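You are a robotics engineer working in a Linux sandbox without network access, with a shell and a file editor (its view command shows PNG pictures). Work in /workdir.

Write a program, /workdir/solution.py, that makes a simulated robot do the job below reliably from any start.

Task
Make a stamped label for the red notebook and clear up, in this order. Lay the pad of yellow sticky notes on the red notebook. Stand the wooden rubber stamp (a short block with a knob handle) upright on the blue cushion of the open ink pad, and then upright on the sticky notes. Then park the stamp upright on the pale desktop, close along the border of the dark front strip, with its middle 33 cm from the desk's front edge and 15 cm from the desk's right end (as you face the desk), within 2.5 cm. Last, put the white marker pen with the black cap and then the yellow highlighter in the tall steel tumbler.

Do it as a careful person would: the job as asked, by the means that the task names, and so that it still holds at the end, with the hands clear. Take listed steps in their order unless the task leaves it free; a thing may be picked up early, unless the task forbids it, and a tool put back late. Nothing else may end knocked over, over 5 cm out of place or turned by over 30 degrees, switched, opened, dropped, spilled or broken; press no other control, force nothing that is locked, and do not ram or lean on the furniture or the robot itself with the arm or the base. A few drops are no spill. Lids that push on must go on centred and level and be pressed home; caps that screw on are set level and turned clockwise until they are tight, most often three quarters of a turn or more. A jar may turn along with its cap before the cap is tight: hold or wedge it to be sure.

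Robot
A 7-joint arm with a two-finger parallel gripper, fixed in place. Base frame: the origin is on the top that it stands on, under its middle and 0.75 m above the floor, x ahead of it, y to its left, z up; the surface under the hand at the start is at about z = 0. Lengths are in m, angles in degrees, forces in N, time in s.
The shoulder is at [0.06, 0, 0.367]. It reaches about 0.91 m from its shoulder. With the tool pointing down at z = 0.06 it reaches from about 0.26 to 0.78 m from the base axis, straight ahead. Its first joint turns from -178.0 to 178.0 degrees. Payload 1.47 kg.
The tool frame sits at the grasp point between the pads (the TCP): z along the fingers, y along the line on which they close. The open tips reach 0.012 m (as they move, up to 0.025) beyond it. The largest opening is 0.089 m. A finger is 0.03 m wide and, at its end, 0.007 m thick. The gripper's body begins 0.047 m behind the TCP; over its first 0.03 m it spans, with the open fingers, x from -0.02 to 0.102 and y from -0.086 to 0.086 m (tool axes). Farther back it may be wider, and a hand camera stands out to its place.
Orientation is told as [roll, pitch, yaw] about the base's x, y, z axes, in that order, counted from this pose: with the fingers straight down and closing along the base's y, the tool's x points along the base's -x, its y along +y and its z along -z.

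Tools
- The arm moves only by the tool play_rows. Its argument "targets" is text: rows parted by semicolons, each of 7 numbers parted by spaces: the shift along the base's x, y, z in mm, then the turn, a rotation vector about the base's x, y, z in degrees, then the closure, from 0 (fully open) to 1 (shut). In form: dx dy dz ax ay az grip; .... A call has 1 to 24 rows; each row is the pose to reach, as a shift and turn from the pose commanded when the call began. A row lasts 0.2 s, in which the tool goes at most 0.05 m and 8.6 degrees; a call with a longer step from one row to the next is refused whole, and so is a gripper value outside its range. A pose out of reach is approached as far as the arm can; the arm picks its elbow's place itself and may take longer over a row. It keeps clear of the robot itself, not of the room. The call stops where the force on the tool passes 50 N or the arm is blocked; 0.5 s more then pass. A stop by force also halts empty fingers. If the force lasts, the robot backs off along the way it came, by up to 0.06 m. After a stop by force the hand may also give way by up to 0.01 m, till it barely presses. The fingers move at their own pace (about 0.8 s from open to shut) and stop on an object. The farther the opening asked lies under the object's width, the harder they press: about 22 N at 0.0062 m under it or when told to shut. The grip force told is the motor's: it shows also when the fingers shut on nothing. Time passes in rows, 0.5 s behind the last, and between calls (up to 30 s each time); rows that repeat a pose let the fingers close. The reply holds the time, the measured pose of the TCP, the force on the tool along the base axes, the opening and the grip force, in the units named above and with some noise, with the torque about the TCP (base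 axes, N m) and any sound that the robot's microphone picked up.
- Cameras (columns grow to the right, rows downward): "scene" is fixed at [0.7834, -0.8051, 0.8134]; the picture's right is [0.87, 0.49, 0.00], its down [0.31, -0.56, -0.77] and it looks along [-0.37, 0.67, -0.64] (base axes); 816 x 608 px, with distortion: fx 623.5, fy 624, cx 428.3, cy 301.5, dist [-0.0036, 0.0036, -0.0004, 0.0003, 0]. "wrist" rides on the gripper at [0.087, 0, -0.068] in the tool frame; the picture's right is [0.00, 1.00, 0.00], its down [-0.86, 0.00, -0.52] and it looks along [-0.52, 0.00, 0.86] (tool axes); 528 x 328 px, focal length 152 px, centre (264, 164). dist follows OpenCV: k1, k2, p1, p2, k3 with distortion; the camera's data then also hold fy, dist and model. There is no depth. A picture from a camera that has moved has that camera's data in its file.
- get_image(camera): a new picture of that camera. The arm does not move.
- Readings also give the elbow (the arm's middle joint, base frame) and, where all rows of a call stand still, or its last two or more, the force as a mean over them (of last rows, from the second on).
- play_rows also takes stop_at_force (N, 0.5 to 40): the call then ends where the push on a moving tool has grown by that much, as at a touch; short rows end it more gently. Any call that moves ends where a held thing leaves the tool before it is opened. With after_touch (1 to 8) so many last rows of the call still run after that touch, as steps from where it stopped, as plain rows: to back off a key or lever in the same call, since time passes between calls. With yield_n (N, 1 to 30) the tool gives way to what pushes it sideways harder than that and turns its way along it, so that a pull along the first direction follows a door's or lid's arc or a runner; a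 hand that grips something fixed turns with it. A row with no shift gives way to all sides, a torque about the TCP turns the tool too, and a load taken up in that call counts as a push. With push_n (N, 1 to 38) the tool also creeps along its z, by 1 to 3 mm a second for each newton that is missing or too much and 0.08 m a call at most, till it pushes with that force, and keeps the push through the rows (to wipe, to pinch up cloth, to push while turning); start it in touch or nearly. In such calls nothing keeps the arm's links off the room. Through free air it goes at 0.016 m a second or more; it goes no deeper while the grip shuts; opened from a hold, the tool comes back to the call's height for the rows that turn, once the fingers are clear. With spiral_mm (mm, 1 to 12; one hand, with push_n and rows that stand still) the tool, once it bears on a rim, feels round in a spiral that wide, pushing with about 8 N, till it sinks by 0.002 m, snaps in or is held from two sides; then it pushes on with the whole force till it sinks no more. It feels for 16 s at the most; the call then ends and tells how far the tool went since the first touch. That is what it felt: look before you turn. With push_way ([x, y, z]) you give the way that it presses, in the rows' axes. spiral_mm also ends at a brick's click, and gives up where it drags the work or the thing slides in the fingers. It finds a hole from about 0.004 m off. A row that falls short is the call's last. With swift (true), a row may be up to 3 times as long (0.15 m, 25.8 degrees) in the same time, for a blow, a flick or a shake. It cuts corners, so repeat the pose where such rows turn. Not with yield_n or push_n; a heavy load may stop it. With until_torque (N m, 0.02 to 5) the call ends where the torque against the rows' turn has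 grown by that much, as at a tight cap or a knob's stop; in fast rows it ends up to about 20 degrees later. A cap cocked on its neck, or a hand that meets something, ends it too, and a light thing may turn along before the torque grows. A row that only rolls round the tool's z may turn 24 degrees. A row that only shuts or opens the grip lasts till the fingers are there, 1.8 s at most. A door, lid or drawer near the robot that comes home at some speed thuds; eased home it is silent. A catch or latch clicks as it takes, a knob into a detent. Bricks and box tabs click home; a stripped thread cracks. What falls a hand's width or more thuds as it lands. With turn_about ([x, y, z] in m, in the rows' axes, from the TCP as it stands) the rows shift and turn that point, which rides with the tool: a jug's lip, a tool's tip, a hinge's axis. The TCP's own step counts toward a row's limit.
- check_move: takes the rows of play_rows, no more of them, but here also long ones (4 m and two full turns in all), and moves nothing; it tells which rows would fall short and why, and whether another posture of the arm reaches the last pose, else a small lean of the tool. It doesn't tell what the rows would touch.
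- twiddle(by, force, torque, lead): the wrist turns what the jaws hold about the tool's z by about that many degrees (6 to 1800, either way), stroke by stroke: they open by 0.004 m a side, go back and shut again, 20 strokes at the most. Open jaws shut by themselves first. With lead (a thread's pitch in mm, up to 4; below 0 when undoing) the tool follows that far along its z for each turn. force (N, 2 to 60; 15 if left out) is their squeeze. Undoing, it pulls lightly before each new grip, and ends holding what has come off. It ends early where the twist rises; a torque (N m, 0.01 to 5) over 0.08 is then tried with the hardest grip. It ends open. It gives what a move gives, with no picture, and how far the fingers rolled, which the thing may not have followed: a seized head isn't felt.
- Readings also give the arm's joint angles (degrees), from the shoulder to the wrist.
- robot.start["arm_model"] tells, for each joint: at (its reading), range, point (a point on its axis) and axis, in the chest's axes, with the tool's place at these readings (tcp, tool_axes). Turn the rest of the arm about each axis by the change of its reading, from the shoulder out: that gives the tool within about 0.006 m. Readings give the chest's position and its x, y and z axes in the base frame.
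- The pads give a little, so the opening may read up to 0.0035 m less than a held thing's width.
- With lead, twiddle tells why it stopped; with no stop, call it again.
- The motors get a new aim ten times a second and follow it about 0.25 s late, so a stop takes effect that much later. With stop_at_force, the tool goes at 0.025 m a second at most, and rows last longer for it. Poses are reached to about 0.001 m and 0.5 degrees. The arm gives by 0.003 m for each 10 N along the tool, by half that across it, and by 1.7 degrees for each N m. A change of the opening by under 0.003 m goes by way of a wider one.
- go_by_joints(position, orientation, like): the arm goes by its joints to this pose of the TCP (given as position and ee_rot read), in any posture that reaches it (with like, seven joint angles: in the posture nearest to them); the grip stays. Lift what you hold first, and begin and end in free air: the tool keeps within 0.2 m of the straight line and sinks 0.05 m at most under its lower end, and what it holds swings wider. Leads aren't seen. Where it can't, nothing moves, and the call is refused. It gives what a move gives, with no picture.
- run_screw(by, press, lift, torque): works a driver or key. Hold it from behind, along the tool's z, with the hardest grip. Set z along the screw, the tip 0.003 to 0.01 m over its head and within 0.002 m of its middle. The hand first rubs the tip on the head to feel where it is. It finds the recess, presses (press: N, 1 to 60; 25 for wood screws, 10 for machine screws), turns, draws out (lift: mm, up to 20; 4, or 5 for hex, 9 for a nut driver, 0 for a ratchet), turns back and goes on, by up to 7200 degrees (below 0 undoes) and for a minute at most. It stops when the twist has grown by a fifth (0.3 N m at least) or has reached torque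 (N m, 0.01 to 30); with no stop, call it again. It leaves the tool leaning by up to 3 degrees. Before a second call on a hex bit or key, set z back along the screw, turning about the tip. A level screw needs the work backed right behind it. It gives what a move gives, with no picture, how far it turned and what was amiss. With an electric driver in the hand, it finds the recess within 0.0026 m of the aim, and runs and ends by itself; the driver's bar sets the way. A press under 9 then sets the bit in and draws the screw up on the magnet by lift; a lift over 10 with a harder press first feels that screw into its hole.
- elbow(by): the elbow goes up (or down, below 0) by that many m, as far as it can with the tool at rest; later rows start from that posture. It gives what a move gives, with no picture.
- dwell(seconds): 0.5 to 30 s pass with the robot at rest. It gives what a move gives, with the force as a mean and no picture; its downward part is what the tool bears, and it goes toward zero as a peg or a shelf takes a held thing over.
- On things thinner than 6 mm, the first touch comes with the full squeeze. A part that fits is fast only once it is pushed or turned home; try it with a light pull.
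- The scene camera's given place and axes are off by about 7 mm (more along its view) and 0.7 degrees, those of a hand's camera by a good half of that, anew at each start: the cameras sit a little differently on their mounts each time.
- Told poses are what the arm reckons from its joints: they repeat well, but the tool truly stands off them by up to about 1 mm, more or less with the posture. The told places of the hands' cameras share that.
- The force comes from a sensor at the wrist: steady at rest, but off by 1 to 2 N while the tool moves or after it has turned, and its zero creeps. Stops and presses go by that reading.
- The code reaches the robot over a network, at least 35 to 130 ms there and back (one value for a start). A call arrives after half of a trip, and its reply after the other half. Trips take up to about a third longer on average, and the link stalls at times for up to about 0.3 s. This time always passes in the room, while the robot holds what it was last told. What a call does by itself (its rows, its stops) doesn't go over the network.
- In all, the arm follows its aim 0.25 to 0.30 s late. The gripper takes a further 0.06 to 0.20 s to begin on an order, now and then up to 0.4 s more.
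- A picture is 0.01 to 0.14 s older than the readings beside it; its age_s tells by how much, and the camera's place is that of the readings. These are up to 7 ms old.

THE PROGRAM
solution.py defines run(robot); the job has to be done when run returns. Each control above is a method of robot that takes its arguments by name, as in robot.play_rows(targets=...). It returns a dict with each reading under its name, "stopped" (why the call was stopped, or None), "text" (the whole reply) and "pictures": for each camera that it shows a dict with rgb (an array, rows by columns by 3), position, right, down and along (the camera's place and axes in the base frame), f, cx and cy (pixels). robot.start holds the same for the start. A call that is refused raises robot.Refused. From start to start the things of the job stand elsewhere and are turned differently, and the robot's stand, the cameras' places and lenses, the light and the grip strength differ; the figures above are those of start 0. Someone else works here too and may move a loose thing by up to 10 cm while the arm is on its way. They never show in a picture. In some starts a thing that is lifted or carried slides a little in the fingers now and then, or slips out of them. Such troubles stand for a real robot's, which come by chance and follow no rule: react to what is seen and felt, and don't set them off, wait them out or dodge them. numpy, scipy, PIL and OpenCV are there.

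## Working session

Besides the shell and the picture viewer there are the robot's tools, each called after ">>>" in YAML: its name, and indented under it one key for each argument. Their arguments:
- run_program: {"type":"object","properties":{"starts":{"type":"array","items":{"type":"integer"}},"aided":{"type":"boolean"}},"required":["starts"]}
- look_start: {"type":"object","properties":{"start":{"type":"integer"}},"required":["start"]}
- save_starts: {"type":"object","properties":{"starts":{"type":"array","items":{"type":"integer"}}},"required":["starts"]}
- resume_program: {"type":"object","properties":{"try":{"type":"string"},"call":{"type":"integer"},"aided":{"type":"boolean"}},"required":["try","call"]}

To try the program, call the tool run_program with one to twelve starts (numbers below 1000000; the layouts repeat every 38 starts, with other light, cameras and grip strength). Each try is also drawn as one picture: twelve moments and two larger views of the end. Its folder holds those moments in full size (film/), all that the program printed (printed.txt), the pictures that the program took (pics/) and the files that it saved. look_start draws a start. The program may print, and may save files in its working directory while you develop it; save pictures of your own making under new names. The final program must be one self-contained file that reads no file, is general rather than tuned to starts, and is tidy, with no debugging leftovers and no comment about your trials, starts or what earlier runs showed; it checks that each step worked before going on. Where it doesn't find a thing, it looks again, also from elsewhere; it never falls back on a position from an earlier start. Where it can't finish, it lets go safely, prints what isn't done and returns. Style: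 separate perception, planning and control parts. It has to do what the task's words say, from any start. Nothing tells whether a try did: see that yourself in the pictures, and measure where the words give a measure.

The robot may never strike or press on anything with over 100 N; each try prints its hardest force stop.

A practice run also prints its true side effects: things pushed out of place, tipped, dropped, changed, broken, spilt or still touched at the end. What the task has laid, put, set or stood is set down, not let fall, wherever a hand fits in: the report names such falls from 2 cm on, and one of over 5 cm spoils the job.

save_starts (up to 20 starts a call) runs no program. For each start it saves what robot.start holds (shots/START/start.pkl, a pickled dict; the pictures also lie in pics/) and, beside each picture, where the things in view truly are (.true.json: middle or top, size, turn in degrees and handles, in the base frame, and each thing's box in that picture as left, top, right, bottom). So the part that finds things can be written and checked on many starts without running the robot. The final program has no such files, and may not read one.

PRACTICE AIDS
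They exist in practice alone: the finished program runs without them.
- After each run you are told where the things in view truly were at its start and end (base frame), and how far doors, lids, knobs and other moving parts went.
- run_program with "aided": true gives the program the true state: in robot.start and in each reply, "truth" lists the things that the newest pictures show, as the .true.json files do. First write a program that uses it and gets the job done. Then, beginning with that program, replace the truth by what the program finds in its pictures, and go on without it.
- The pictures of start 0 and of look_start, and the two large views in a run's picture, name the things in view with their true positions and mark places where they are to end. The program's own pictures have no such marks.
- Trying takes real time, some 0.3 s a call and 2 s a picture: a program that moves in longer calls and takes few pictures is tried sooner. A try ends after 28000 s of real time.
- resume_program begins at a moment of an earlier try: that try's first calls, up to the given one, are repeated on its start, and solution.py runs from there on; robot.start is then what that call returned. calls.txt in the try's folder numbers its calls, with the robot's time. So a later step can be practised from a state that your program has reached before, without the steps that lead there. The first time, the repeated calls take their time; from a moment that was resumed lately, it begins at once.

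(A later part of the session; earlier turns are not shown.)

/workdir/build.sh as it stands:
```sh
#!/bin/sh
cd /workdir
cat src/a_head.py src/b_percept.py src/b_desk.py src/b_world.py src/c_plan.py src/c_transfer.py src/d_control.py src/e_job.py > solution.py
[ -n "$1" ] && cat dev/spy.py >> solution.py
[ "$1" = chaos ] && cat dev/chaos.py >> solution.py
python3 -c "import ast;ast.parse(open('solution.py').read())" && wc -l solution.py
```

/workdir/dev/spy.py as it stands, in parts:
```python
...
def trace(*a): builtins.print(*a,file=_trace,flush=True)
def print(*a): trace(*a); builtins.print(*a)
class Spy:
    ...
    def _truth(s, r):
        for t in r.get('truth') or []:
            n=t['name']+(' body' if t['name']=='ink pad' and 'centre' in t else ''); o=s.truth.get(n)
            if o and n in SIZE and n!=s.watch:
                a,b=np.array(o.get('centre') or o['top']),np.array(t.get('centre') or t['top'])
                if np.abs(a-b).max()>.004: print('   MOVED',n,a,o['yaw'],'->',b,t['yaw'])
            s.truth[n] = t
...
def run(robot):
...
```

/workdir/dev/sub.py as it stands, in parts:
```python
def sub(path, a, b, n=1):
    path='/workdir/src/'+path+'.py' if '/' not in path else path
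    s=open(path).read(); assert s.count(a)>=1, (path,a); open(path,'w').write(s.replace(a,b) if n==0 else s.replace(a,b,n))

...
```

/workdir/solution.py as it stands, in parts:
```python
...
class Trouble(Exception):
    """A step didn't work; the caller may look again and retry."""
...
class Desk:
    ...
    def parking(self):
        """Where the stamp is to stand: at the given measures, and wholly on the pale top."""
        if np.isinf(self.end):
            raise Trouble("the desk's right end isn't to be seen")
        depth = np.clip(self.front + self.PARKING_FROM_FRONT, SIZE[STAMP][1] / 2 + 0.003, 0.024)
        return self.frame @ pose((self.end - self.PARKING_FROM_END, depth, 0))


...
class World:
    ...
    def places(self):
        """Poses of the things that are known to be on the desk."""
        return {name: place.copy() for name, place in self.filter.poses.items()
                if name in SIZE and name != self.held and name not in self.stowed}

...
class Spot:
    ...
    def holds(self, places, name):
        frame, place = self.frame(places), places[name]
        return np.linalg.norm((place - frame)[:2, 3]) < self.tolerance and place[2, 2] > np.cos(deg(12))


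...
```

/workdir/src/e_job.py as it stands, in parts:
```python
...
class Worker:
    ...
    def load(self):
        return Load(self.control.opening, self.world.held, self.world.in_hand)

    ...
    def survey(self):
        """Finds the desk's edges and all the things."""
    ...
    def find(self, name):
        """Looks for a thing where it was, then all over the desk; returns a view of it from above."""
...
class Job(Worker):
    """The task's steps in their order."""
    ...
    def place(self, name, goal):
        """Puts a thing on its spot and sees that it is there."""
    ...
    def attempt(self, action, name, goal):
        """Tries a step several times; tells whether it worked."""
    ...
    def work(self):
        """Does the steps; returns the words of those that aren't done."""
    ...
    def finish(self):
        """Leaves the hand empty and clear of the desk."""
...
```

```bash
cd /workdir && cat src/e_job.py
```

```text
# =============================================================================
# The job
# =============================================================================

class Worker:
    """Moves, looks and handles things, checking each of its actions."""

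    TRIES = 6
    TOUCH = 3.0
    BOTH = ("wrist", "scene")
    # Azimuth from the desk's long axis, reach, height, tilt and roll of the tool for looking over the desk.
    OVERVIEWS = [(deg(azimuth), reach, height, deg(tilt), deg(roll)) for azimuth, reach, height, tilt, roll in (
        (7, 0.42, 0.30, 15, -50), (-43, 0.42, 0.30, 15, 0), (-10, 0.68, 0.24, 25, 0),
        (-22, 0.66, 0.22, 30, 0), (10, 0.6, 0.22, 20, 0), (0, 0.3, 0.22, -10, 0),
        (-40, 0.26, 0.22, -10, 0), (-80, 0.3, 0.22, 0, 0), (-20, 0.46, 0.22, 10, 0))]
    FIRST_OVERVIEWS = 3

    def __init__(self, robot):
        self.arm = Arm(robot.start)
        self.control = Controller(robot, self.arm)
        self.world = World(self.arm)
        self.planner = TransferPlanner(self.arm, self.world)
        self.first_views = [self.view(camera, picture) for camera, picture in robot.start["pictures"].items()]

    # Moving

    @property
    def load(self):
        return Load(self.control.opening, self.world.held, self.world.in_hand)

    def check_hold(self):
        name = self.world.held
        if name and self.control.opening < 0.5 * HELD_WIDTH[name]:
            self.world.release(self.control.tool, dropped=True)
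            self.control.set_opening(OPEN_WIDTH[name])
            raise Trouble(f"the {name} slipped out of the fingers")

    def expect(self, arrived):
        self.check_hold()
        if not arrived:
            raise Trouble(f"a move ended early ({self.control.readings['stopped'] or 'short of its aim'})")

    def go(self, joints):
        """Goes to a posture if there is a free way to it; tells whether there is."""
        route = self.planner.route(self.control.joints, joints, self.load, self.planner.obstacles())
        for posture in route or ():
            self.expect(self.control.follow(posture))
        return bool(route)

    def go_to_any(self, postures):
        return any(self.go(joints) for joints in postures[:3])

    def withdraw(self):
        """Draws the hand back from whatever it is close to."""
        control, prisms = self.control, self.planner.obstacles()
        if (self.planner.gaps(control.joints, self.load, prisms) < Planner.TRAVEL_GAPS).any():
            shifts = self.planner.lifts(control.tool) if self.world.held else self.planner.retreats(control.tool)
            way = self.planner.way_out(control.joints, shifts, self.load, prisms)
            if way:
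                control.slide(shifted(control.aim, way[0]), touch=4 * self.TOUCH)

    # Looking

    def view(self, camera, picture=None):
        control = self.control
        return self.world.view(camera, picture or control.picture(camera), control.joints, control.tool, control.opening)

    def look(self, *sought, cameras=BOTH):
        """Takes pictures and updates what is known; returns the names of the things seen."""
        return self.world.observe([self.view(camera) for camera in cameras], sought)

    def glance(self, name):
        """Looks for a thing with the wrist camera; returns the view if the thing is seen in it."""
        view = self.view("wrist")
        return view if name in self.world.observe([view], [name]) else None

    def tour(self, overviews, along=None):
        """Visits places for looking over the desk and yields the views from each."""
        along = yaw_of(self.world.desk.frame) if along is None else along
        for azimuth, *rest in overviews:
            if self.go_to_any(self.planner.overview(along + azimuth, *rest, self.load)):
                yield [self.view(camera) for camera in self.BOTH]

    def survey(self):
        """Finds the desk's edges and all the things."""
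        world, views = self.world, self.first_views
        self.control.set_opening(0.01)
        glances = self.tour([(azimuth, 0.4, 0.4, deg(15), 0) for azimuth in deg([0, -50, 50])], along=0)
        for more in itertools.chain([[]], glances):
            views += more
            world.desk = Desk.find(views)
            if world.desk:
                break
        else:
            raise Trouble("the desk's dark strip isn't to be seen")
        for more in self.tour(self.OVERVIEWS[:self.FIRST_OVERVIEWS]):
            views += more
        for more in itertools.chain([[]], self.tour(self.OVERVIEWS[self.FIRST_OVERVIEWS:])):
            views += more
            world.survey(views)
            if world.desk.measure([view for view in views if view.source == "wrist"]) and len(world.places()) == len(SIZE):
                return

    def look_down_at(self, name, height):
        """Looks at a thing from above, following it if it lies elsewhere; returns the wrist's view if it is seen."""
        for _ in range(3):
            place = self.world.places()[name]
            if not self.go_to_any(self.planner.lookouts(place[:3, 3] + SIZE[name][2] * Z, self.load, height)):
                break
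            view = self.glance(name)
            if not view:
                self.look(name, cameras=["scene"])
            elif name == STAMP and self.has_moved(name, place, 0.012, deg(40)):
                self.look(name)
            if not self.has_moved(name, place, 0.012 if name == TUMBLER else 0.04, np.pi):
                return view
        return None

    def find(self, name):
        """Looks for a thing where it was, then all over the desk; returns a view of it from above."""
        view = name in self.world.places() and (self.look_down_at(name, 0.2) or self.look_down_at(name, 0.32))
        for views in () if view else self.tour(self.OVERVIEWS):
            view = self.world.locate(views, name) and self.look_down_at(name, 0.2)
            if view:
                break
        if not view:
            self.world.false_places[name].clear()
            raise Trouble(f"the {name} isn't to be seen")
        return view

    def has_moved(self, name, before, distance, angle):
        shift, spin = pose_gap(before, self.world.places()[name])
        return shift > distance or (spin > angle and name != TUMBLER)

    # Handling

    def pull(self, name, station):
        """Draws a thing along with the fingertips on its top, unless it proves to lie elsewhere."""
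        control, planned = self.control, self.world.places()[name]
        self.glance(name)
        if not self.has_moved(name, planned, 0.008, np.pi):
            self.expect(control.slide(station.tool @ pose(-0.012 * Z)))
            control.slide(station.tool @ pose(0.003 * Z), step=0.0015, touch=self.TOUCH)
            control.wipe((station.exit - station.tool)[:3, 3], 2 * self.TOUCH)
            self.expect(control.slide(shifted(control.aim, 0.04 * Z)))

    def rake(self, pen, goal):
        """Draws a far thing nearer with the side of a pen, and lays the pen aside."""
        control = self.control
        self.find(pen)
        self.take(pen, goal)
        station = self.bring(goal)
        stroke = self.planner.stroke(station, self.load, goal)
        self.world.handled.add(goal.base)
        self.expect(control.slide(station.tool, touch=2 * self.TOUCH))
        control.slide(shifted(station.tool, stroke), step=0.004, touch=2 * self.TOUCH)
        for shift in (0.005 * Z - 0.015 * unit(stroke), 0.04 * Z):
            self.expect(control.slide(shifted(control.aim, shift)))
        self.look(goal.base)
        self.put_back()

    def draw_nearer(self, name):
        """Draws a thing into easier reach, with the fingertips or else with a pen."""
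        self.control.set_opening(0)
        for station in itertools.islice(self.planner.pulls(name), 3):
            if self.go(station.entry_joints):
                return self.pull(name, station)
        for pen, goal in self.planner.rakes(name):
            return self.rake(pen, goal)
        self.world.forget(name)
        raise Trouble(f"the {name} is out of reach")

    def picks(self, name, goal, shunned):
        """Stations for taking a thing, with their costs: first those that suit its goal, then those for a new grip."""
        def is_new(transfer):
            return all(shift > 0.006 or angle > deg(8) for shift, angle in (pose_gap(transfer[0].tool, tool) for tool in shunned))

        asides = [] if name == NOTES else self.planner.asides(name, self.world.places()[name])
        for target in [goal] + asides:
            for pick, _, cost in itertools.islice(filter(is_new, self.planner.transfers(name, target)), 8):
                yield pick, cost

    def approach(self, name, goal, shunned):
        """Brings the open hand near a thing; returns the station for taking it, or None if it needs another try."""
        planned = self.world.places()[name]
        for pick, cost in self.picks(name, goal, shunned):
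            if name == NOTES and cost > 4 and any(self.planner.pulls(name)):
                break
            self.control.set_opening(pick.entry_opening)
            if self.go(pick.entry_joints):
                if not self.glance(name):
                    self.find(name)
                    if self.has_moved(name, planned, 0.012, deg(10)) or not self.go(pick.entry_joints):
                        return None
                if self.has_moved(name, planned, 0.012, deg(10)):
                    return None
                return pick.following(planned, self.world.places()[name], turning=name != STAMP or planned[2, 2] < 0.7)
        self.draw_nearer(name)
        self.find(name)
        return None

    def grasp(self, name, pick):
        """Closes in on a thing and grips it; backs off and tells so if it isn't between the fingers."""
        control, seen = self.control, self.world.places()[name]
        self.expect(control.slide(pick.entry))
        if control.slide(pick.tool, touch=2 * self.TOUCH):
            self.glance(name)
            if not self.has_moved(name, seen, 0.006, deg(10)):
                control.set_opening(0)
                if abs(control.opening - pick.exit_opening) < 0.006:
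                    return True
                control.set_opening(pick.entry_opening)
        self.expect(control.slide(pick.entry))
        self.find(name)
        return False

    def take(self, name, goal):
        """Takes a thing in such a way that it can be put at its goal."""
        failed = []
        for _ in range(self.TRIES):
            pick = self.approach(name, goal, failed)
            if pick and self.grasp(name, pick):
                self.world.take(name, self.control.tool, pick.exit_opening)
                self.expect(self.control.slide(pick.exit))
                self.glance(name)
                return
            failed += [pick.tool] if pick else []
        self.world.forget(name)
        raise Trouble(f"the {name} couldn't be taken")

    def bring(self, goal):
        """Carries the held thing to just above its goal and lines it up by sight; returns the station there."""
        control, looked = self.control, False
        for _ in range(self.TRIES):
            for station in itertools.islice(self.planner.puts(self.load, goal, control.joints, steady=looked), 4):
                distance, angle = pose_gap(control.tool, station.entry)
                if looked and distance < 0.025 and angle < deg(16):
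                    self.expect(control.slide(station.entry))
                    return station
                if self.go(station.entry_joints):
                    break
            else:
                raise Trouble(f"there is no way to put down the {self.world.held}")
            looked, seen = True, self.look(goal.base)
            if self.world.held not in seen:
                raise Trouble(f"the {self.world.held} isn't to be seen in the fingers")
            if goal.base and goal.base not in seen:
                planned = self.world.places()[goal.base]
                self.find(goal.base)
                looked = not self.has_moved(goal.base, planned, 0.008, np.pi) and self.go(station.entry_joints)
        raise Trouble(f"the {self.world.held} couldn't be lined up")

    def let_go(self, retreat):
        self.control.set_opening(self.load.loosened().opening)
        self.world.release(self.control.tool)
        self.expect(self.control.slide(shifted(self.control.aim, retreat)))

    def set_down(self, goal):
        """Lowers the held thing at its goal till it touches, and lets go."""
        control, station = self.control, self.bring(goal)
        early = not control.slide(shifted(station.tool, 0.012 * Z), touch=2 * self.TOUCH)
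        if early or control.slide(shifted(station.tool, -0.012 * Z), step=0.0015, touch=self.TOUCH):
            self.expect(control.slide(station.entry))
            raise Trouble(f"the {self.world.held} doesn't touch down where it should")
        self.check_hold()
        self.let_go((station.exit - station.tool)[:3, 3])

    def can_put(self, goal):
        """Tells whether the held thing is seen to be held in a way that suits its goal."""
        return self.world.held in self.look() and any(self.planner.puts(self.load, goal, self.control.joints))

    def put_back(self):
        """Frees the hand: sets the held thing down on a free part of the desk, or else right below."""
        for goal in self.planner.asides(self.world.held, self.world.taken_from):
            try:
                return self.set_down(goal)
            except Trouble:
                if not self.world.held:
                    return
        self.control.slide(shifted(self.control.aim, -self.control.aim[2, 3] * Z), step=0.004, touch=self.TOUCH)
        self.let_go(0.06 * Z)


class Job(Worker):
    """The task's steps in their order."""

    ATTEMPTS = 10

    def __init__(self, robot):
        super().__init__(robot)
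        self.empty_looks = {}

    def place(self, name, goal):
        """Puts a thing on its spot and sees that it is there."""
        if self.world.held != name:
            if goal.base and goal.base not in self.world.places():
                self.find(goal.base)
            self.find(name)
            self.take(name, goal)
        self.set_down(goal)
        if not self.glance(name):
            self.find(name)
        if not goal.holds(self.world.places(), name):
            raise Trouble(f"the {name} isn't where it should be")

    def is_stowed(self, name):
        """Looks into the tumbler; tells whether it has come to hold a pen since the pen was first taken."""
        world = self.world
        self.control.set_opening(OPEN_WIDTH[name])
        view = self.find(TUMBLER)
        inside = world.tumbler_inside(view)
        if name in world.handled and world.lies_on_rim(view, name):
            return False
        if name in world.handled and changed_share(self.empty_looks.setdefault(name, inside), inside) > 0.04:
            world.stowed.add(name)
        self.empty_looks[name] = inside
        return name in world.stowed

    def insert(self, goal):
        """Lowers the held pen into the tumbler and lets go; if it doesn't go in, lifts it again to try another side."""
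        control, world, station = self.control, self.world, self.bring(goal)
        at_rim = shifted(station.tool, (goal.depth(station.tool @ world.in_hand) - 0.01) * Z)
        if control.slide(at_rim, step=0.004, touch=self.TOUCH):
            control.slide(station.tool, step=0.004, touch=self.TOUCH)
        self.check_hold()
        self.glance(world.held)
        if control.tool[2, 3] > station.tool[2, 3] + 0.025 or not goal.takes(world.places(), control.tool @ world.in_hand):
            goal.side += deg(110)
            self.expect(control.slide(station.entry))
            return False
        self.let_go((station.exit - station.tool)[:3, 3])
        return True

    def stow(self, name, goal):
        """Puts a pen into the tumbler and sees that it is there."""
        if self.world.held != name:
            if self.is_stowed(name):
                return
            self.find(name)
            self.take(name, goal)
        if not any(self.insert(goal) for _ in range(4)):
            raise Trouble(f"the {name} meets something on its way into the tumbler")
        if not self.is_stowed(name):
            raise Trouble(f"the {name} isn't in the tumbler")

    def attempt(self, action, name, goal):
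        """Tries a step several times; tells whether it worked."""
        for tries in range(self.ATTEMPTS):
            try:
                if tries:
                    self.withdraw()
                    if self.world.held and (self.world.held != name or tries % 2 == 0 or not self.can_put(goal)):
                        self.put_back()
                action(name, goal)
                return True
            except Trouble as trouble:
                print(f"Trouble: {trouble}.")
        return False

    def steps(self):
        """Each step as its words, its action, its thing and its goal."""
        def top(base):
            return pose(SIZE[base][2] * Z)

        side = self.arm.outward(self.world.places().get(TUMBLER, pose())[:3, 3])
        return [
            ("lay the sticky notes on the notebook", self.place, NOTES, Spot(NOTEBOOK, top(NOTEBOOK), 0.015, 0.04, np.pi / 2)),
            ("stand the stamp on the ink pad", self.place, STAMP, Spot(CUSHION, top(CUSHION), 0.005, 0.015, np.pi, 1.0)),
            ("stand the stamp on the sticky notes", self.place, STAMP, Spot(NOTES, top(NOTES), 0.005, 0.018, np.pi / 2)),
            ("park the stamp", self.place, STAMP, Spot(None, self.world.desk.parking(), 0.006, 0.012, np.pi, 2.0)),
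            ("put the marker pen in the tumbler", self.stow, MARKER, Inside(SIZE[MARKER][0], side, -0.007, 0.015)),
            ("put the highlighter in the tumbler", self.stow, HIGHLIGHTER, Inside(SIZE[HIGHLIGHTER][0], side + deg(130), 0.018, 0.017))]

    def work(self):
        """Does the steps; returns the words of those that aren't done."""
        self.survey()
        steps = self.steps()
        for k, (_, action, name, goal) in enumerate(steps):
            if not self.attempt(action, name, goal):
                return [words for words, *_ in steps[k:]]
        undone = []
        for words, action, name, goal in (steps[0], steps[3]):
            self.find(name)
            if not goal.holds(self.world.places(), name) and not self.attempt(action, name, goal):
                undone.append(words)
        return undone

    def finish(self):
        """Leaves the hand empty and clear of the desk."""
        self.withdraw()
        if self.world.held:
            self.put_back()
        if self.world.desk:
            azimuth, *rest = self.OVERVIEWS[1]
            self.go_to_any(self.planner.overview(yaw_of(self.world.desk.frame) + azimuth, *rest, self.load))


def run(robot):
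    job = Job(robot)
    for part in (job.work, job.finish):
        try:
            for words in part() or ():
                print(f"Not done: {words}.")
        except (Trouble, robot.Refused) as trouble:
            print(f"Not finished: {trouble}.")
```

```bash
cd /workdir && export OMP_NUM_THREADS=1 OPENBLAS_NUM_THREADS=1 && python3 dev/chk.py 027_start47 | sed 's/moved:highl //g'; cat tr.sh; grep -n "MOVED" runs/027_start47/trace.txt | grep -v highl | cut -c1-200; grep -n "STEP" runs/027_start47/trace.txt
```

```text
027_start47 | g slip g E#33:sti[-6,1,-2] L | RAKE g BACK L RAKE g BACK L g L | g L | g L | g L 0.297 | 0.000 g g u1 L moved:steel 0.120 cpu 94 wall 784
#!/bin/sh
cd /workdir
# tr.sh run from to [m]: trace lines between two call numbers; m keeps the moves
awk -v a=$2 -v b=$3 '{ if (match($0,/^   #[0-9]+/)) n=substr($0,5,RLENGTH-4)+0; if (n>=a && n<=b) print }' runs/$1/trace.txt | grep -v REFUSED | { [ "$4" = m ] && cat || awk '!/^   #[0-9]+ (go_b|play)/ || /stopped|left|heard/'; } | sed 's/ seen [a-z]* |//; s/^ *//; s/, /,/g; s/: the force on the tool.*//' | cut -c1-175
324:   MOVED steel tumbler [0.439 0.114 0.082] 32.0 -> [0.443 0.112 0.08 ] 32.0
329:   MOVED marker pen [0.439 0.113 0.073] 175.0 -> [0.443 0.112 0.072] -39.0
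7:STEP sticky notes notebook 71
50:STEP rubber stamp ink pad 173
195:STEP rubber stamp sticky notes 472
220:STEP rubber stamp None 526
246:STEP marker pen steel tumbler 587
284:STEP highlighter steel tumbler 679
```

```bash
cd /workdir && sed -n 284,345p runs/027_start47/trace.txt | grep -v REFUSED | cut -c1-230
```

```text
STEP highlighter steel tumbler 679
 find steel tumbler
   #209 go_b t352.9 p[398, 135, 261] F[3.2, -0.1, 1.2] g35.9/0 q[29, -23, 2, 156, -34, 39, 84] dq1  
   #210 look w 0.1s seen hiinnotu | steel  e[-2, -1, -1] y-1/32 t0/0
   changed 0.000
 find highlighter
   #211 go_b t355.1 p[457, 60, 236] F[3.2, -0.6, 1.6] g35.9/0 q[12, -14, -3, 154, -12, 23, 38] dq0  
   #212 go_b t356.6 p[473, -111, 129] F[3.3, -0.4, 1.5] g35.9/0 q[-16, 12, -1, 157, -5, -14, 4] dq5  
   #213 look w 0.3s seen hiinnosttu | highli e[-3, -1, 1] y70/70 t0/0
 approach highlighter
   #214 go_b t361.7 p[549, -50, 93] F[1.7, 0.5, -0.7] g35.9/0 q[-5, 36, 10, 110, -41, 56, 144] dq0  
   #215 look w 0.4s seen hiinnorusttu | highli e[-3, 0, 1] y70/70 t0/0
 grasp highlighter
   #216 play t363.1 p[549, -50, 93] F[1.7, 0.3, -0.8] g35.9/0 q[-5, 36, 10, 110, -41, 56, 144]  
   #217 play t366.5 p[537, -83, 32] F[0.3, -0.2, 0.1] g35.9/0 q[-6, 43, 6, 111, -46, 48, 147]  
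      adopt highlighter e[-2, 1, 0] y71/71 t0/0
   #218 look w 0.4s seen hino | highli e[-2, 1, 0] y71/71 t0/0
   #219 play t368.4 p[548, -49, 93] F[0.2, -0.2, 0.1] g35.9/0 q[-5, 36, 10, 110, -41, 56, 144]  
 find highlighter
   #220 go_b t372.1 p[436, -140, 127] F[1.9, -0.5, 2.0] g35.9/0 q[-20, 10, -2, 162, -2, -17, 2] dq2  
   #221 look w 0.4s seen hiinnosttu | highli e[-2, 1, 0] y71/71 t0/0
 approach highlighter
   #222 go_b t377.4 p[508, -82, 91] F[0.3, -0.1, 0.0] g35.9/0 q[-10, 30, 11, 120, -46, 51, 145] dq3  
   #223 look w 0.4s seen hiinnost | highli e[-2, 1, 0] y71/71 t0/0
 grasp highlighter
   #224 play t378.7 p[508, -82, 92] F[0.2, -0.1, 0.1] g35.9/0 q[-10, 30, 11, 120, -46, 51, 145]  
   #225 play t382.1 p[497, -116, 31] F[0.0, 0.2, 0.0] g35.9/0 q[-11, 38, 6, 120, -52, 43, 149]  
   #226 look w 0.4s seen hino | highli e[-2, 1, 0] y71/71 t0/0
   #227 play t384.1 p[497, -116, 31] F[0.0, 0.1, 0.2] g16.6/28 q[-11, 38, 6, 120, -52, 43, 149]  
   #228 play t385.3 p[496, -116, 76] F[-0.2, 0.1, -0.2] g16.6/27 q[-13, 31, 9, 122, -49, 47, 145]  
   #229 look w 0.3s seen hinost | highli e[-1, 1, 0] y71/71 t2/1
 bring 
   #230 go_b t388.0 p[430, -76, 265] F[-0.9, -0.7, 1.5] g16.6/28 q[1, 19, -9, 104, -5, 96, 84] dq0  
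   #231 go_b t390.0 p[460, 94, 294] F[-1.8, -4.3, 3.2] g16.6/28 q[10, 30, -22, 96, 40, 113, 26] dq0  
   #233 look ws 0.6s seen hiinnorusttu | highli e[3, -3, 3] y-29/-44 t89/98 | steel  e[-2, -1, -1] y1/32 t0/0
   #234 play t391.8 p[460, 94, 294] F[-1.9, -4.3, 3.3] g16.6/28 q[10, 30, -22, 96, 40, 113, 26]  
   #235 play t394.6 p[445, 104, 254] F[0.3, -0.1, -0.2] g16.6/28 q[12, 30, -21, 103, 40, 106, 23]  
   #236 play t398.6 p[444, 103, 188] F[0.6, -0.4, -0.1] g16.6/27 q[11, 37, -19, 103, 41, 100, 18]  
   #237 look w 0.0s seen tu | highli UNSEEN e[2, -2, 3] y-25/-46 t90/98
 let_go 
   MOVED steel tumbler [0.439 0.114 0.082] 32.0 -> [0.443 0.112 0.08 ] 32.0
   #238 play t400.0 p[444, 103, 188] F[0.0, 0.0, -0.1] g35.5/0 q[10, 37, -19, 103, 42, 101, 18]  
   #239 play t401.4 p[488, 60, 221] F[0.0, 0.0, -0.1] g35.5/0 q[5, 42, -20, 88, 40, 110, 20]  
 find steel tumbler
   #240 go_b t403.8 p[398, 135, 261] F[3.4, 3.7, -1.8] g35.5/0 q[29, -23, 2, 156, -34, 39, 84] dq2  
   MOVED marker pen [0.439 0.113 0.073] 175.0 -> [0.443 0.112 0.072] -39.0
   #241 look w 0.1s seen innotu | steel  e[-1, -2, 0] y3/32 t0/0
   changed 0.120
 find sticky notes
   #242 go_b t406.7 p[579, -299, 126] F[3.4, 4.0, -1.8] g35.5/0 q[-30, 32, 0, 121, 0, 2, 0] dq1  
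   #243 look w 0.1s seen innost | sticky e[-2, 1, 1] y8/-172 t0/0
 find rubber stamp
   #244 go_b t409.2 p[846, -56, 181] F[3.4, 3.7, -1.6] g35.5/0 q[-5, 59, 2, 60, -2, 36, 1] dq2  
   #245 look w 0.6s seen innorust | rubber e[-2, -1, 1] y-0/-179 t0/0
 withdraw 
   #246 go_b t413.2 p[367, -286, 300] F[3.0, 3.6, -1.5] g35.5/0 q[-41, -17, -2, 144, -1, 38, 1] dq2  
cpu 94 wall 784
```

```bash
cd /workdir && export OMP_NUM_THREADS=1 OPENBLAS_NUM_THREADS=1 && cat > dev/tum.py <<'E'
import sys,glob,pickle,numpy as np,os
for pat in sys.argv[1:]:
  for d in sorted(glob.glob('/workdir/runs/'+pat+'*')):
    try: log=pickle.load(open(d+'/log.pkl','rb'))
    except Exception as e: continue
    ts=[(k,t) for k,(n,kw,r) in enumerate(log) for t in r.get('truth') or [] if t['name']=='steel tumbler']
    if not ts: continue
    tilt=max((t.get('tilt') or 0,k) for k,t in ts)
    c=np.array([t['centre'] for k,t in ts]); 
    if tilt[0]>0 or np.ptp(c,axis=0).max()>0.002: print(os.path.basename(d),'tilt',tilt,'range',np.round(np.ptp(c,axis=0)*1000))
E
ls runs | cut -c1-3 | uniq -c | tail -12; df -h /workdir | tail -1; timeout 550 python3 dev/tum.py 023 024 025 026 027
```

```text
      3 016
      3 017
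      9 018
      1 019
      1 020
      1 021
      1 022
      1 023
      9 024
     11 025
     12 026
      3 027
/dev/vda        252G  7.1G   75G   9% /
025_start112 tilt (3, 204) range [1. 4. 1.]
027_start47 tilt (3, 237) range [4. 2. 2.]
```

```bash
cd /workdir && export OMP_NUM_THREADS=1 OPENBLAS_NUM_THREADS=1 && python3 - <<'E'
import pickle,numpy as np,cv2
log=pickle.load(open('runs/027_start47/log.pkl','rb'))
ims=[]
for k in (229,232,233,237,241):
    n,kw,r=log[k]
    print(k,n,kw,[ (t['name'],t.get('centre'),t['yaw'],t.get('tilt')) for t in r.get('truth') or [] if t['name'] in('highlighter','steel tumbler','marker pen')])
    for c,p in (r.get('pictures') or {}).items():
        im=p['rgb'][...,::-1]
        if c=='scene':
            P=np.array([0.445,0.11,0.2])-p['position']; u=p['cx']+p['f']*(P@p['right'])/(P@p['along']); v=p['cy']+p['f']*(P@p['down'])/(P@p['along'])
            u,v=int(u),int(v); im=cv2.resize(im[max(v-82,0):max(v-82,0)+164,u-132:u+132],(528,328))
        ims.append(im)
ims=ims[1:5]
cv2.imwrite('/tmp/ex.jpg',np.vstack([np.hstack(ims[:2]),np.hstack(ims[2:4])]))
E
```

```text
229 get_image {'camera': 'wrist'} [('marker pen', [0.442, 0.113, 0.072], -21.0, 90), ('steel tumbler', [0.443, 0.112, 0.08], 32.0, 0), ('highlighter', [0.483, -0.158, 0.053], 71.0, 1)]
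232 get_image {'camera': 'wrist'} [('marker pen', [0.442, 0.113, 0.072], -21.0, 90), ('steel tumbler', [0.443, 0.112, 0.08], 32.0, 0), ('highlighter', [0.439, 0.114, 0.249], -44.0, 98)]
233 get_image {'camera': 'scene'} [('marker pen', [0.442, 0.113, 0.072], -21.0, 90), ('steel tumbler', [0.443, 0.112, 0.08], 32.0, 0), ('highlighter', [0.439, 0.114, 0.249], -44.0, 98)]
237 get_image {'camera': 'wrist'} [('steel tumbler', [0.439, 0.114, 0.082], 32.0, 3), ('highlighter', [0.425, 0.123, 0.142], -46.0, 98)]
241 get_image {'camera': 'wrist'} [('marker pen', [0.443, 0.112, 0.072], -39.0, 89), ('steel tumbler', [0.443, 0.112, 0.08], 32.0, 0), ('highlighter', [0.429, 0.121, 0.065], 140.0, 90)]
```

View /tmp/ex.jpg

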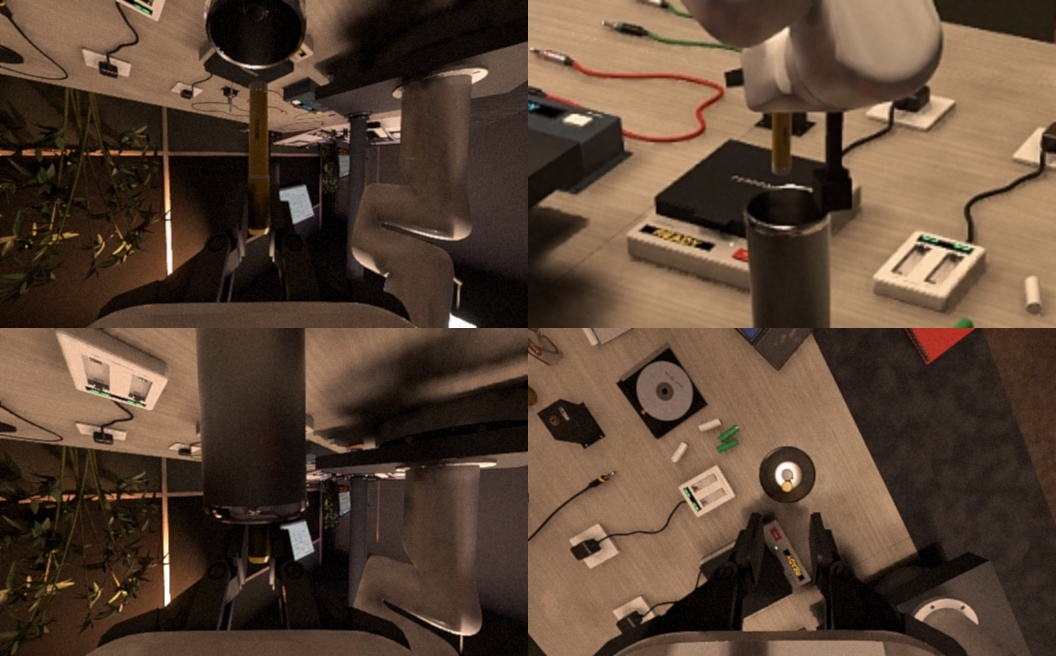

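```bash
cd /workdir && cp -r src old/src_v3 && cd dev && cat sub.py && python3 - <<'E'
from sub import sub
sub('b_desk', '''raise Trouble("the desk's right end isn't to be seen")''', '''raise Trouble("can't see the desk's right end")''')
J='e_job'
sub(J, '''"the desk's dark strip isn't to be seen"''', '''"can't see the desk's dark strip"''')
sub(J, '''f"the {name} isn't to be seen"''', '''f"can't find the {name}"''')
sub(J, '''f"the {name} is out of reach"''', '''f"can't reach the {name}"''')
sub(J, '''f"the {name} couldn't be taken"''', '''f"can't get hold of the {name}"''')
sub(J, '''f"there is no way to put down the {self.world.held}"''', '''f"can't find a way to put down the {self.world.held}"''')
sub(J, '''f"the {self.world.held} isn't to be seen in the fingers"''', '''f"can't see the {self.world.held} in the fingers"''')
sub(J, '''f"the {self.world.held} couldn't be lined up"''', '''f"can't line up the {self.world.held}"''')
sub(J, '''f"the {self.world.held} doesn't touch down where it should"''', '''f"the {self.world.held} didn't touch down at the expected height"''')
sub(J, '''f"the {name} isn't where it should be"''', '''f"the {name} ended up off the mark"''')
sub(J, '''f"the {name} meets something on its way into the tumbler"''', '''f"the {name} met something on its way into the tumbler"''')
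sub(J, '''        self.empty_looks = {}

''', '''        self.empty_looks = {}
        self.undone = ["the whole job"]

''')
sub(J, '''            except Trouble as trouble:
                print(f"Trouble: {trouble}.")
        return False
''', '''            except (Trouble, self.control.robot.Refused) as trouble:
                print(f"Trouble: {trouble}.")
        return False
''')
s=open('../src/e_job.py').read()
a=s.index('    def work(self):'); b=s.index('    def finish(self):')
s=s[:a]+'''    def work(self):
        """Does the steps in their order, then sees that the sticky notes and the stamp have stayed in place."""
        self.survey()
        steps = self.steps()
        self.undone = [words for words, *_ in steps]
        for words, action, name, goal in steps:
            if not self.attempt(action, name, goal):
                return
            self.undone.remove(words)
        for words, action, name, goal in (steps[0], steps[3]):
            self.undone.append(words)
            self.find(name)
            if goal.holds(self.world.places(), name) or self.attempt(action, name, goal):
                self.undone.remove(words)

'''+s[b:]
a=s.index('def run(robot):')
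s=s[:a]+'''def run(robot):
    job = Job(robot)
    for part in (job.work, job.finish):
        try:
            part()
        except (Trouble, robot.Refused) as trouble:
            print(f"Trouble: {trouble}.")
    for words in job.undone:
        print(f"Not done: {words}.")
'''
open('../src/e_job.py','w').write(s)
s=open('spy.py').read()
s=s.replace("print('   MOVED'","trace('   MOVED'")
open('spy.py','w').write(s)
E
cd .. && ./build.sh && (python3 -m pyflakes solution.py 2>&1 | head; awk 'length>130' solution.py | wc -l; awk 'length>120' solution.py | wc -l); ./build.sh dev
```

```text
def sub(path, a, b, n=1):
    path='/workdir/src/'+path+'.py' if '/' not in path else path
    s=open(path).read(); assert s.count(a)>=1, (path,a); open(path,'w').write(s.replace(a,b) if n==0 else s.replace(a,b,n))

def between(path,a,b,new):
    p='/workdir/src/'+path+'.py'; s=open(p).read(); i=s.index(a); j=s.index(b,i) if b else len(s); open(p,'w').write(s[:i]+new+s[j:])
2297 solution.py
python3.13: No module named pyflakes
4
27
2367 solution.py
```

```bash
cd /workdir && cat > dev/unused.py <<'E'
import ast,re,collections,subprocess
src=''.join(open('/workdir/src/%s.py'%n).read() for n in 'a_head b_percept b_desk b_world c_plan c_transfer d_control e_job'.split())
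t=ast.parse(src)
uses=collections.Counter()
for n in ast.walk(t):
    if isinstance(n,ast.Name) and isinstance(n.ctx,ast.Load): uses[n.id]+=1
    if isinstance(n,ast.Attribute) and isinstance(n.ctx,ast.Load): uses[n.attr]+=1
for n in ast.walk(t):
    if isinstance(n,(ast.FunctionDef,ast.ClassDef)) and not uses[n.name] and not n.name.startswith('__'): print('def',n.name)
    if isinstance(n,ast.Attribute) and isinstance(n.ctx,ast.Store) and not uses[n.attr]: print('attr',n.attr)
    if isinstance(n,ast.Name) and isinstance(n.ctx,ast.Store) and not uses[n.id] and n.id!='_': print('name',n.id)
    if isinstance(n,ast.alias) and not uses[(n.asname or n.name)]: print('import',n.name)
    if isinstance(n,ast.FunctionDef):
        loads={m.id for m in ast.walk(n) if isinstance(m,ast.Name) and isinstance(m.ctx,ast.Load)}
        st={m.id for m in ast.walk(n) if isinstance(m,ast.Name) and isinstance(m.ctx,ast.Store)}|{a.arg for a in n.args.args}
        u=st-loads-{'_','self','cls'}
        if u: print('local',n.name,u)
for i,l in enumerate(src.split('\n')):
    if len(l)>120: print(i+1,len(l),l.strip()[:70])
E
python3 dev/unused.py
```

```text
def run
local approaches {'place'}
local approaches {'place'}
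name exit_joints
553 121 return cv2.remap(self._desktop_logs, pixels[..., 0], pixels[..., 1], c
642 122 profile = np.mean([view.sample(pixels + offsets[:, None, None] * direc
668 126 sightings = {k: match_edges(view, name, place, USUAL_BIAS + biases[k],
676 121 slopes = np.hstack([sighting.slopes(place, hinge), np.kron(np.eye(len(
702 125 sides = [apply(inverse @ rest, line.points + side * line.normals).asty
954 125 return [base for base in (NOTEBOOK, CUSHION, NOTES) if name in HELD_WI
982 126 return level_pose(*place[:2, 3], height, bearing(place[:3, axis]) - be
1010 127 centre, reach = (self.arm.shoulder, 1.0) if around is None else (aroun
1013 122 shifts = shifts[(self.desk.inset(shifts) > -0.02) & (local[:, 0] > -0.
1035 130 matches = [match for match in matches if all(pose_gap(match.place, pla
1042 122 clear = sorted((match for match in matches if match.quality > self.LEA
1130 121 match = max((self._fit([view], name, place) for place in places), key=
1197 136 return [Prism(place, CASE_HALF, 0, 0, top + 0.002), Prism(place @ pose
1486 122 """Ways of taking hold of a thing, the plainest first: the fingers' op
1653 129 return self._station(tool, joints, self.retreats(tool), Load(opening),
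1735 126 station = self._station(tools[k], joints[k], self.retreats(tools[k]), 
1749 133 return shift * next((part for part in (1, 0.7, 0.4) if self.line(stati
1754 130 return [joints[k] for k in cheapest(costs + effort, 30) if (self.gaps(
1772 132 return self._free_postures([tool_pose(foot + (height + rise) * Z, azim
1955 121 return self.world.view(camera, picture or control.picture(camera), con
1990 123 if world.desk.measure([view for view in views if view.source == "wrist
2065 130 return all(shift > 0.006 or angle > deg(8) for shift, angle in (pose_g
2217 123 if control.tool[2, 3] > station.tool[2, 3] + 0.025 or not goal.takes(w
2257 127 ("lay the sticky notes on the notebook", self.place, NOTES, Spot(NOTEB
2258 121 ("stand the stamp on the ink pad", self.place, STAMP, Spot(CUSHION, to
2259 121 ("stand the stamp on the sticky notes", self.place, STAMP, Spot(NOTES,
2262 136 ("put the highlighter in the tumbler", self.stow, HIGHLIGHTER, Inside(
```

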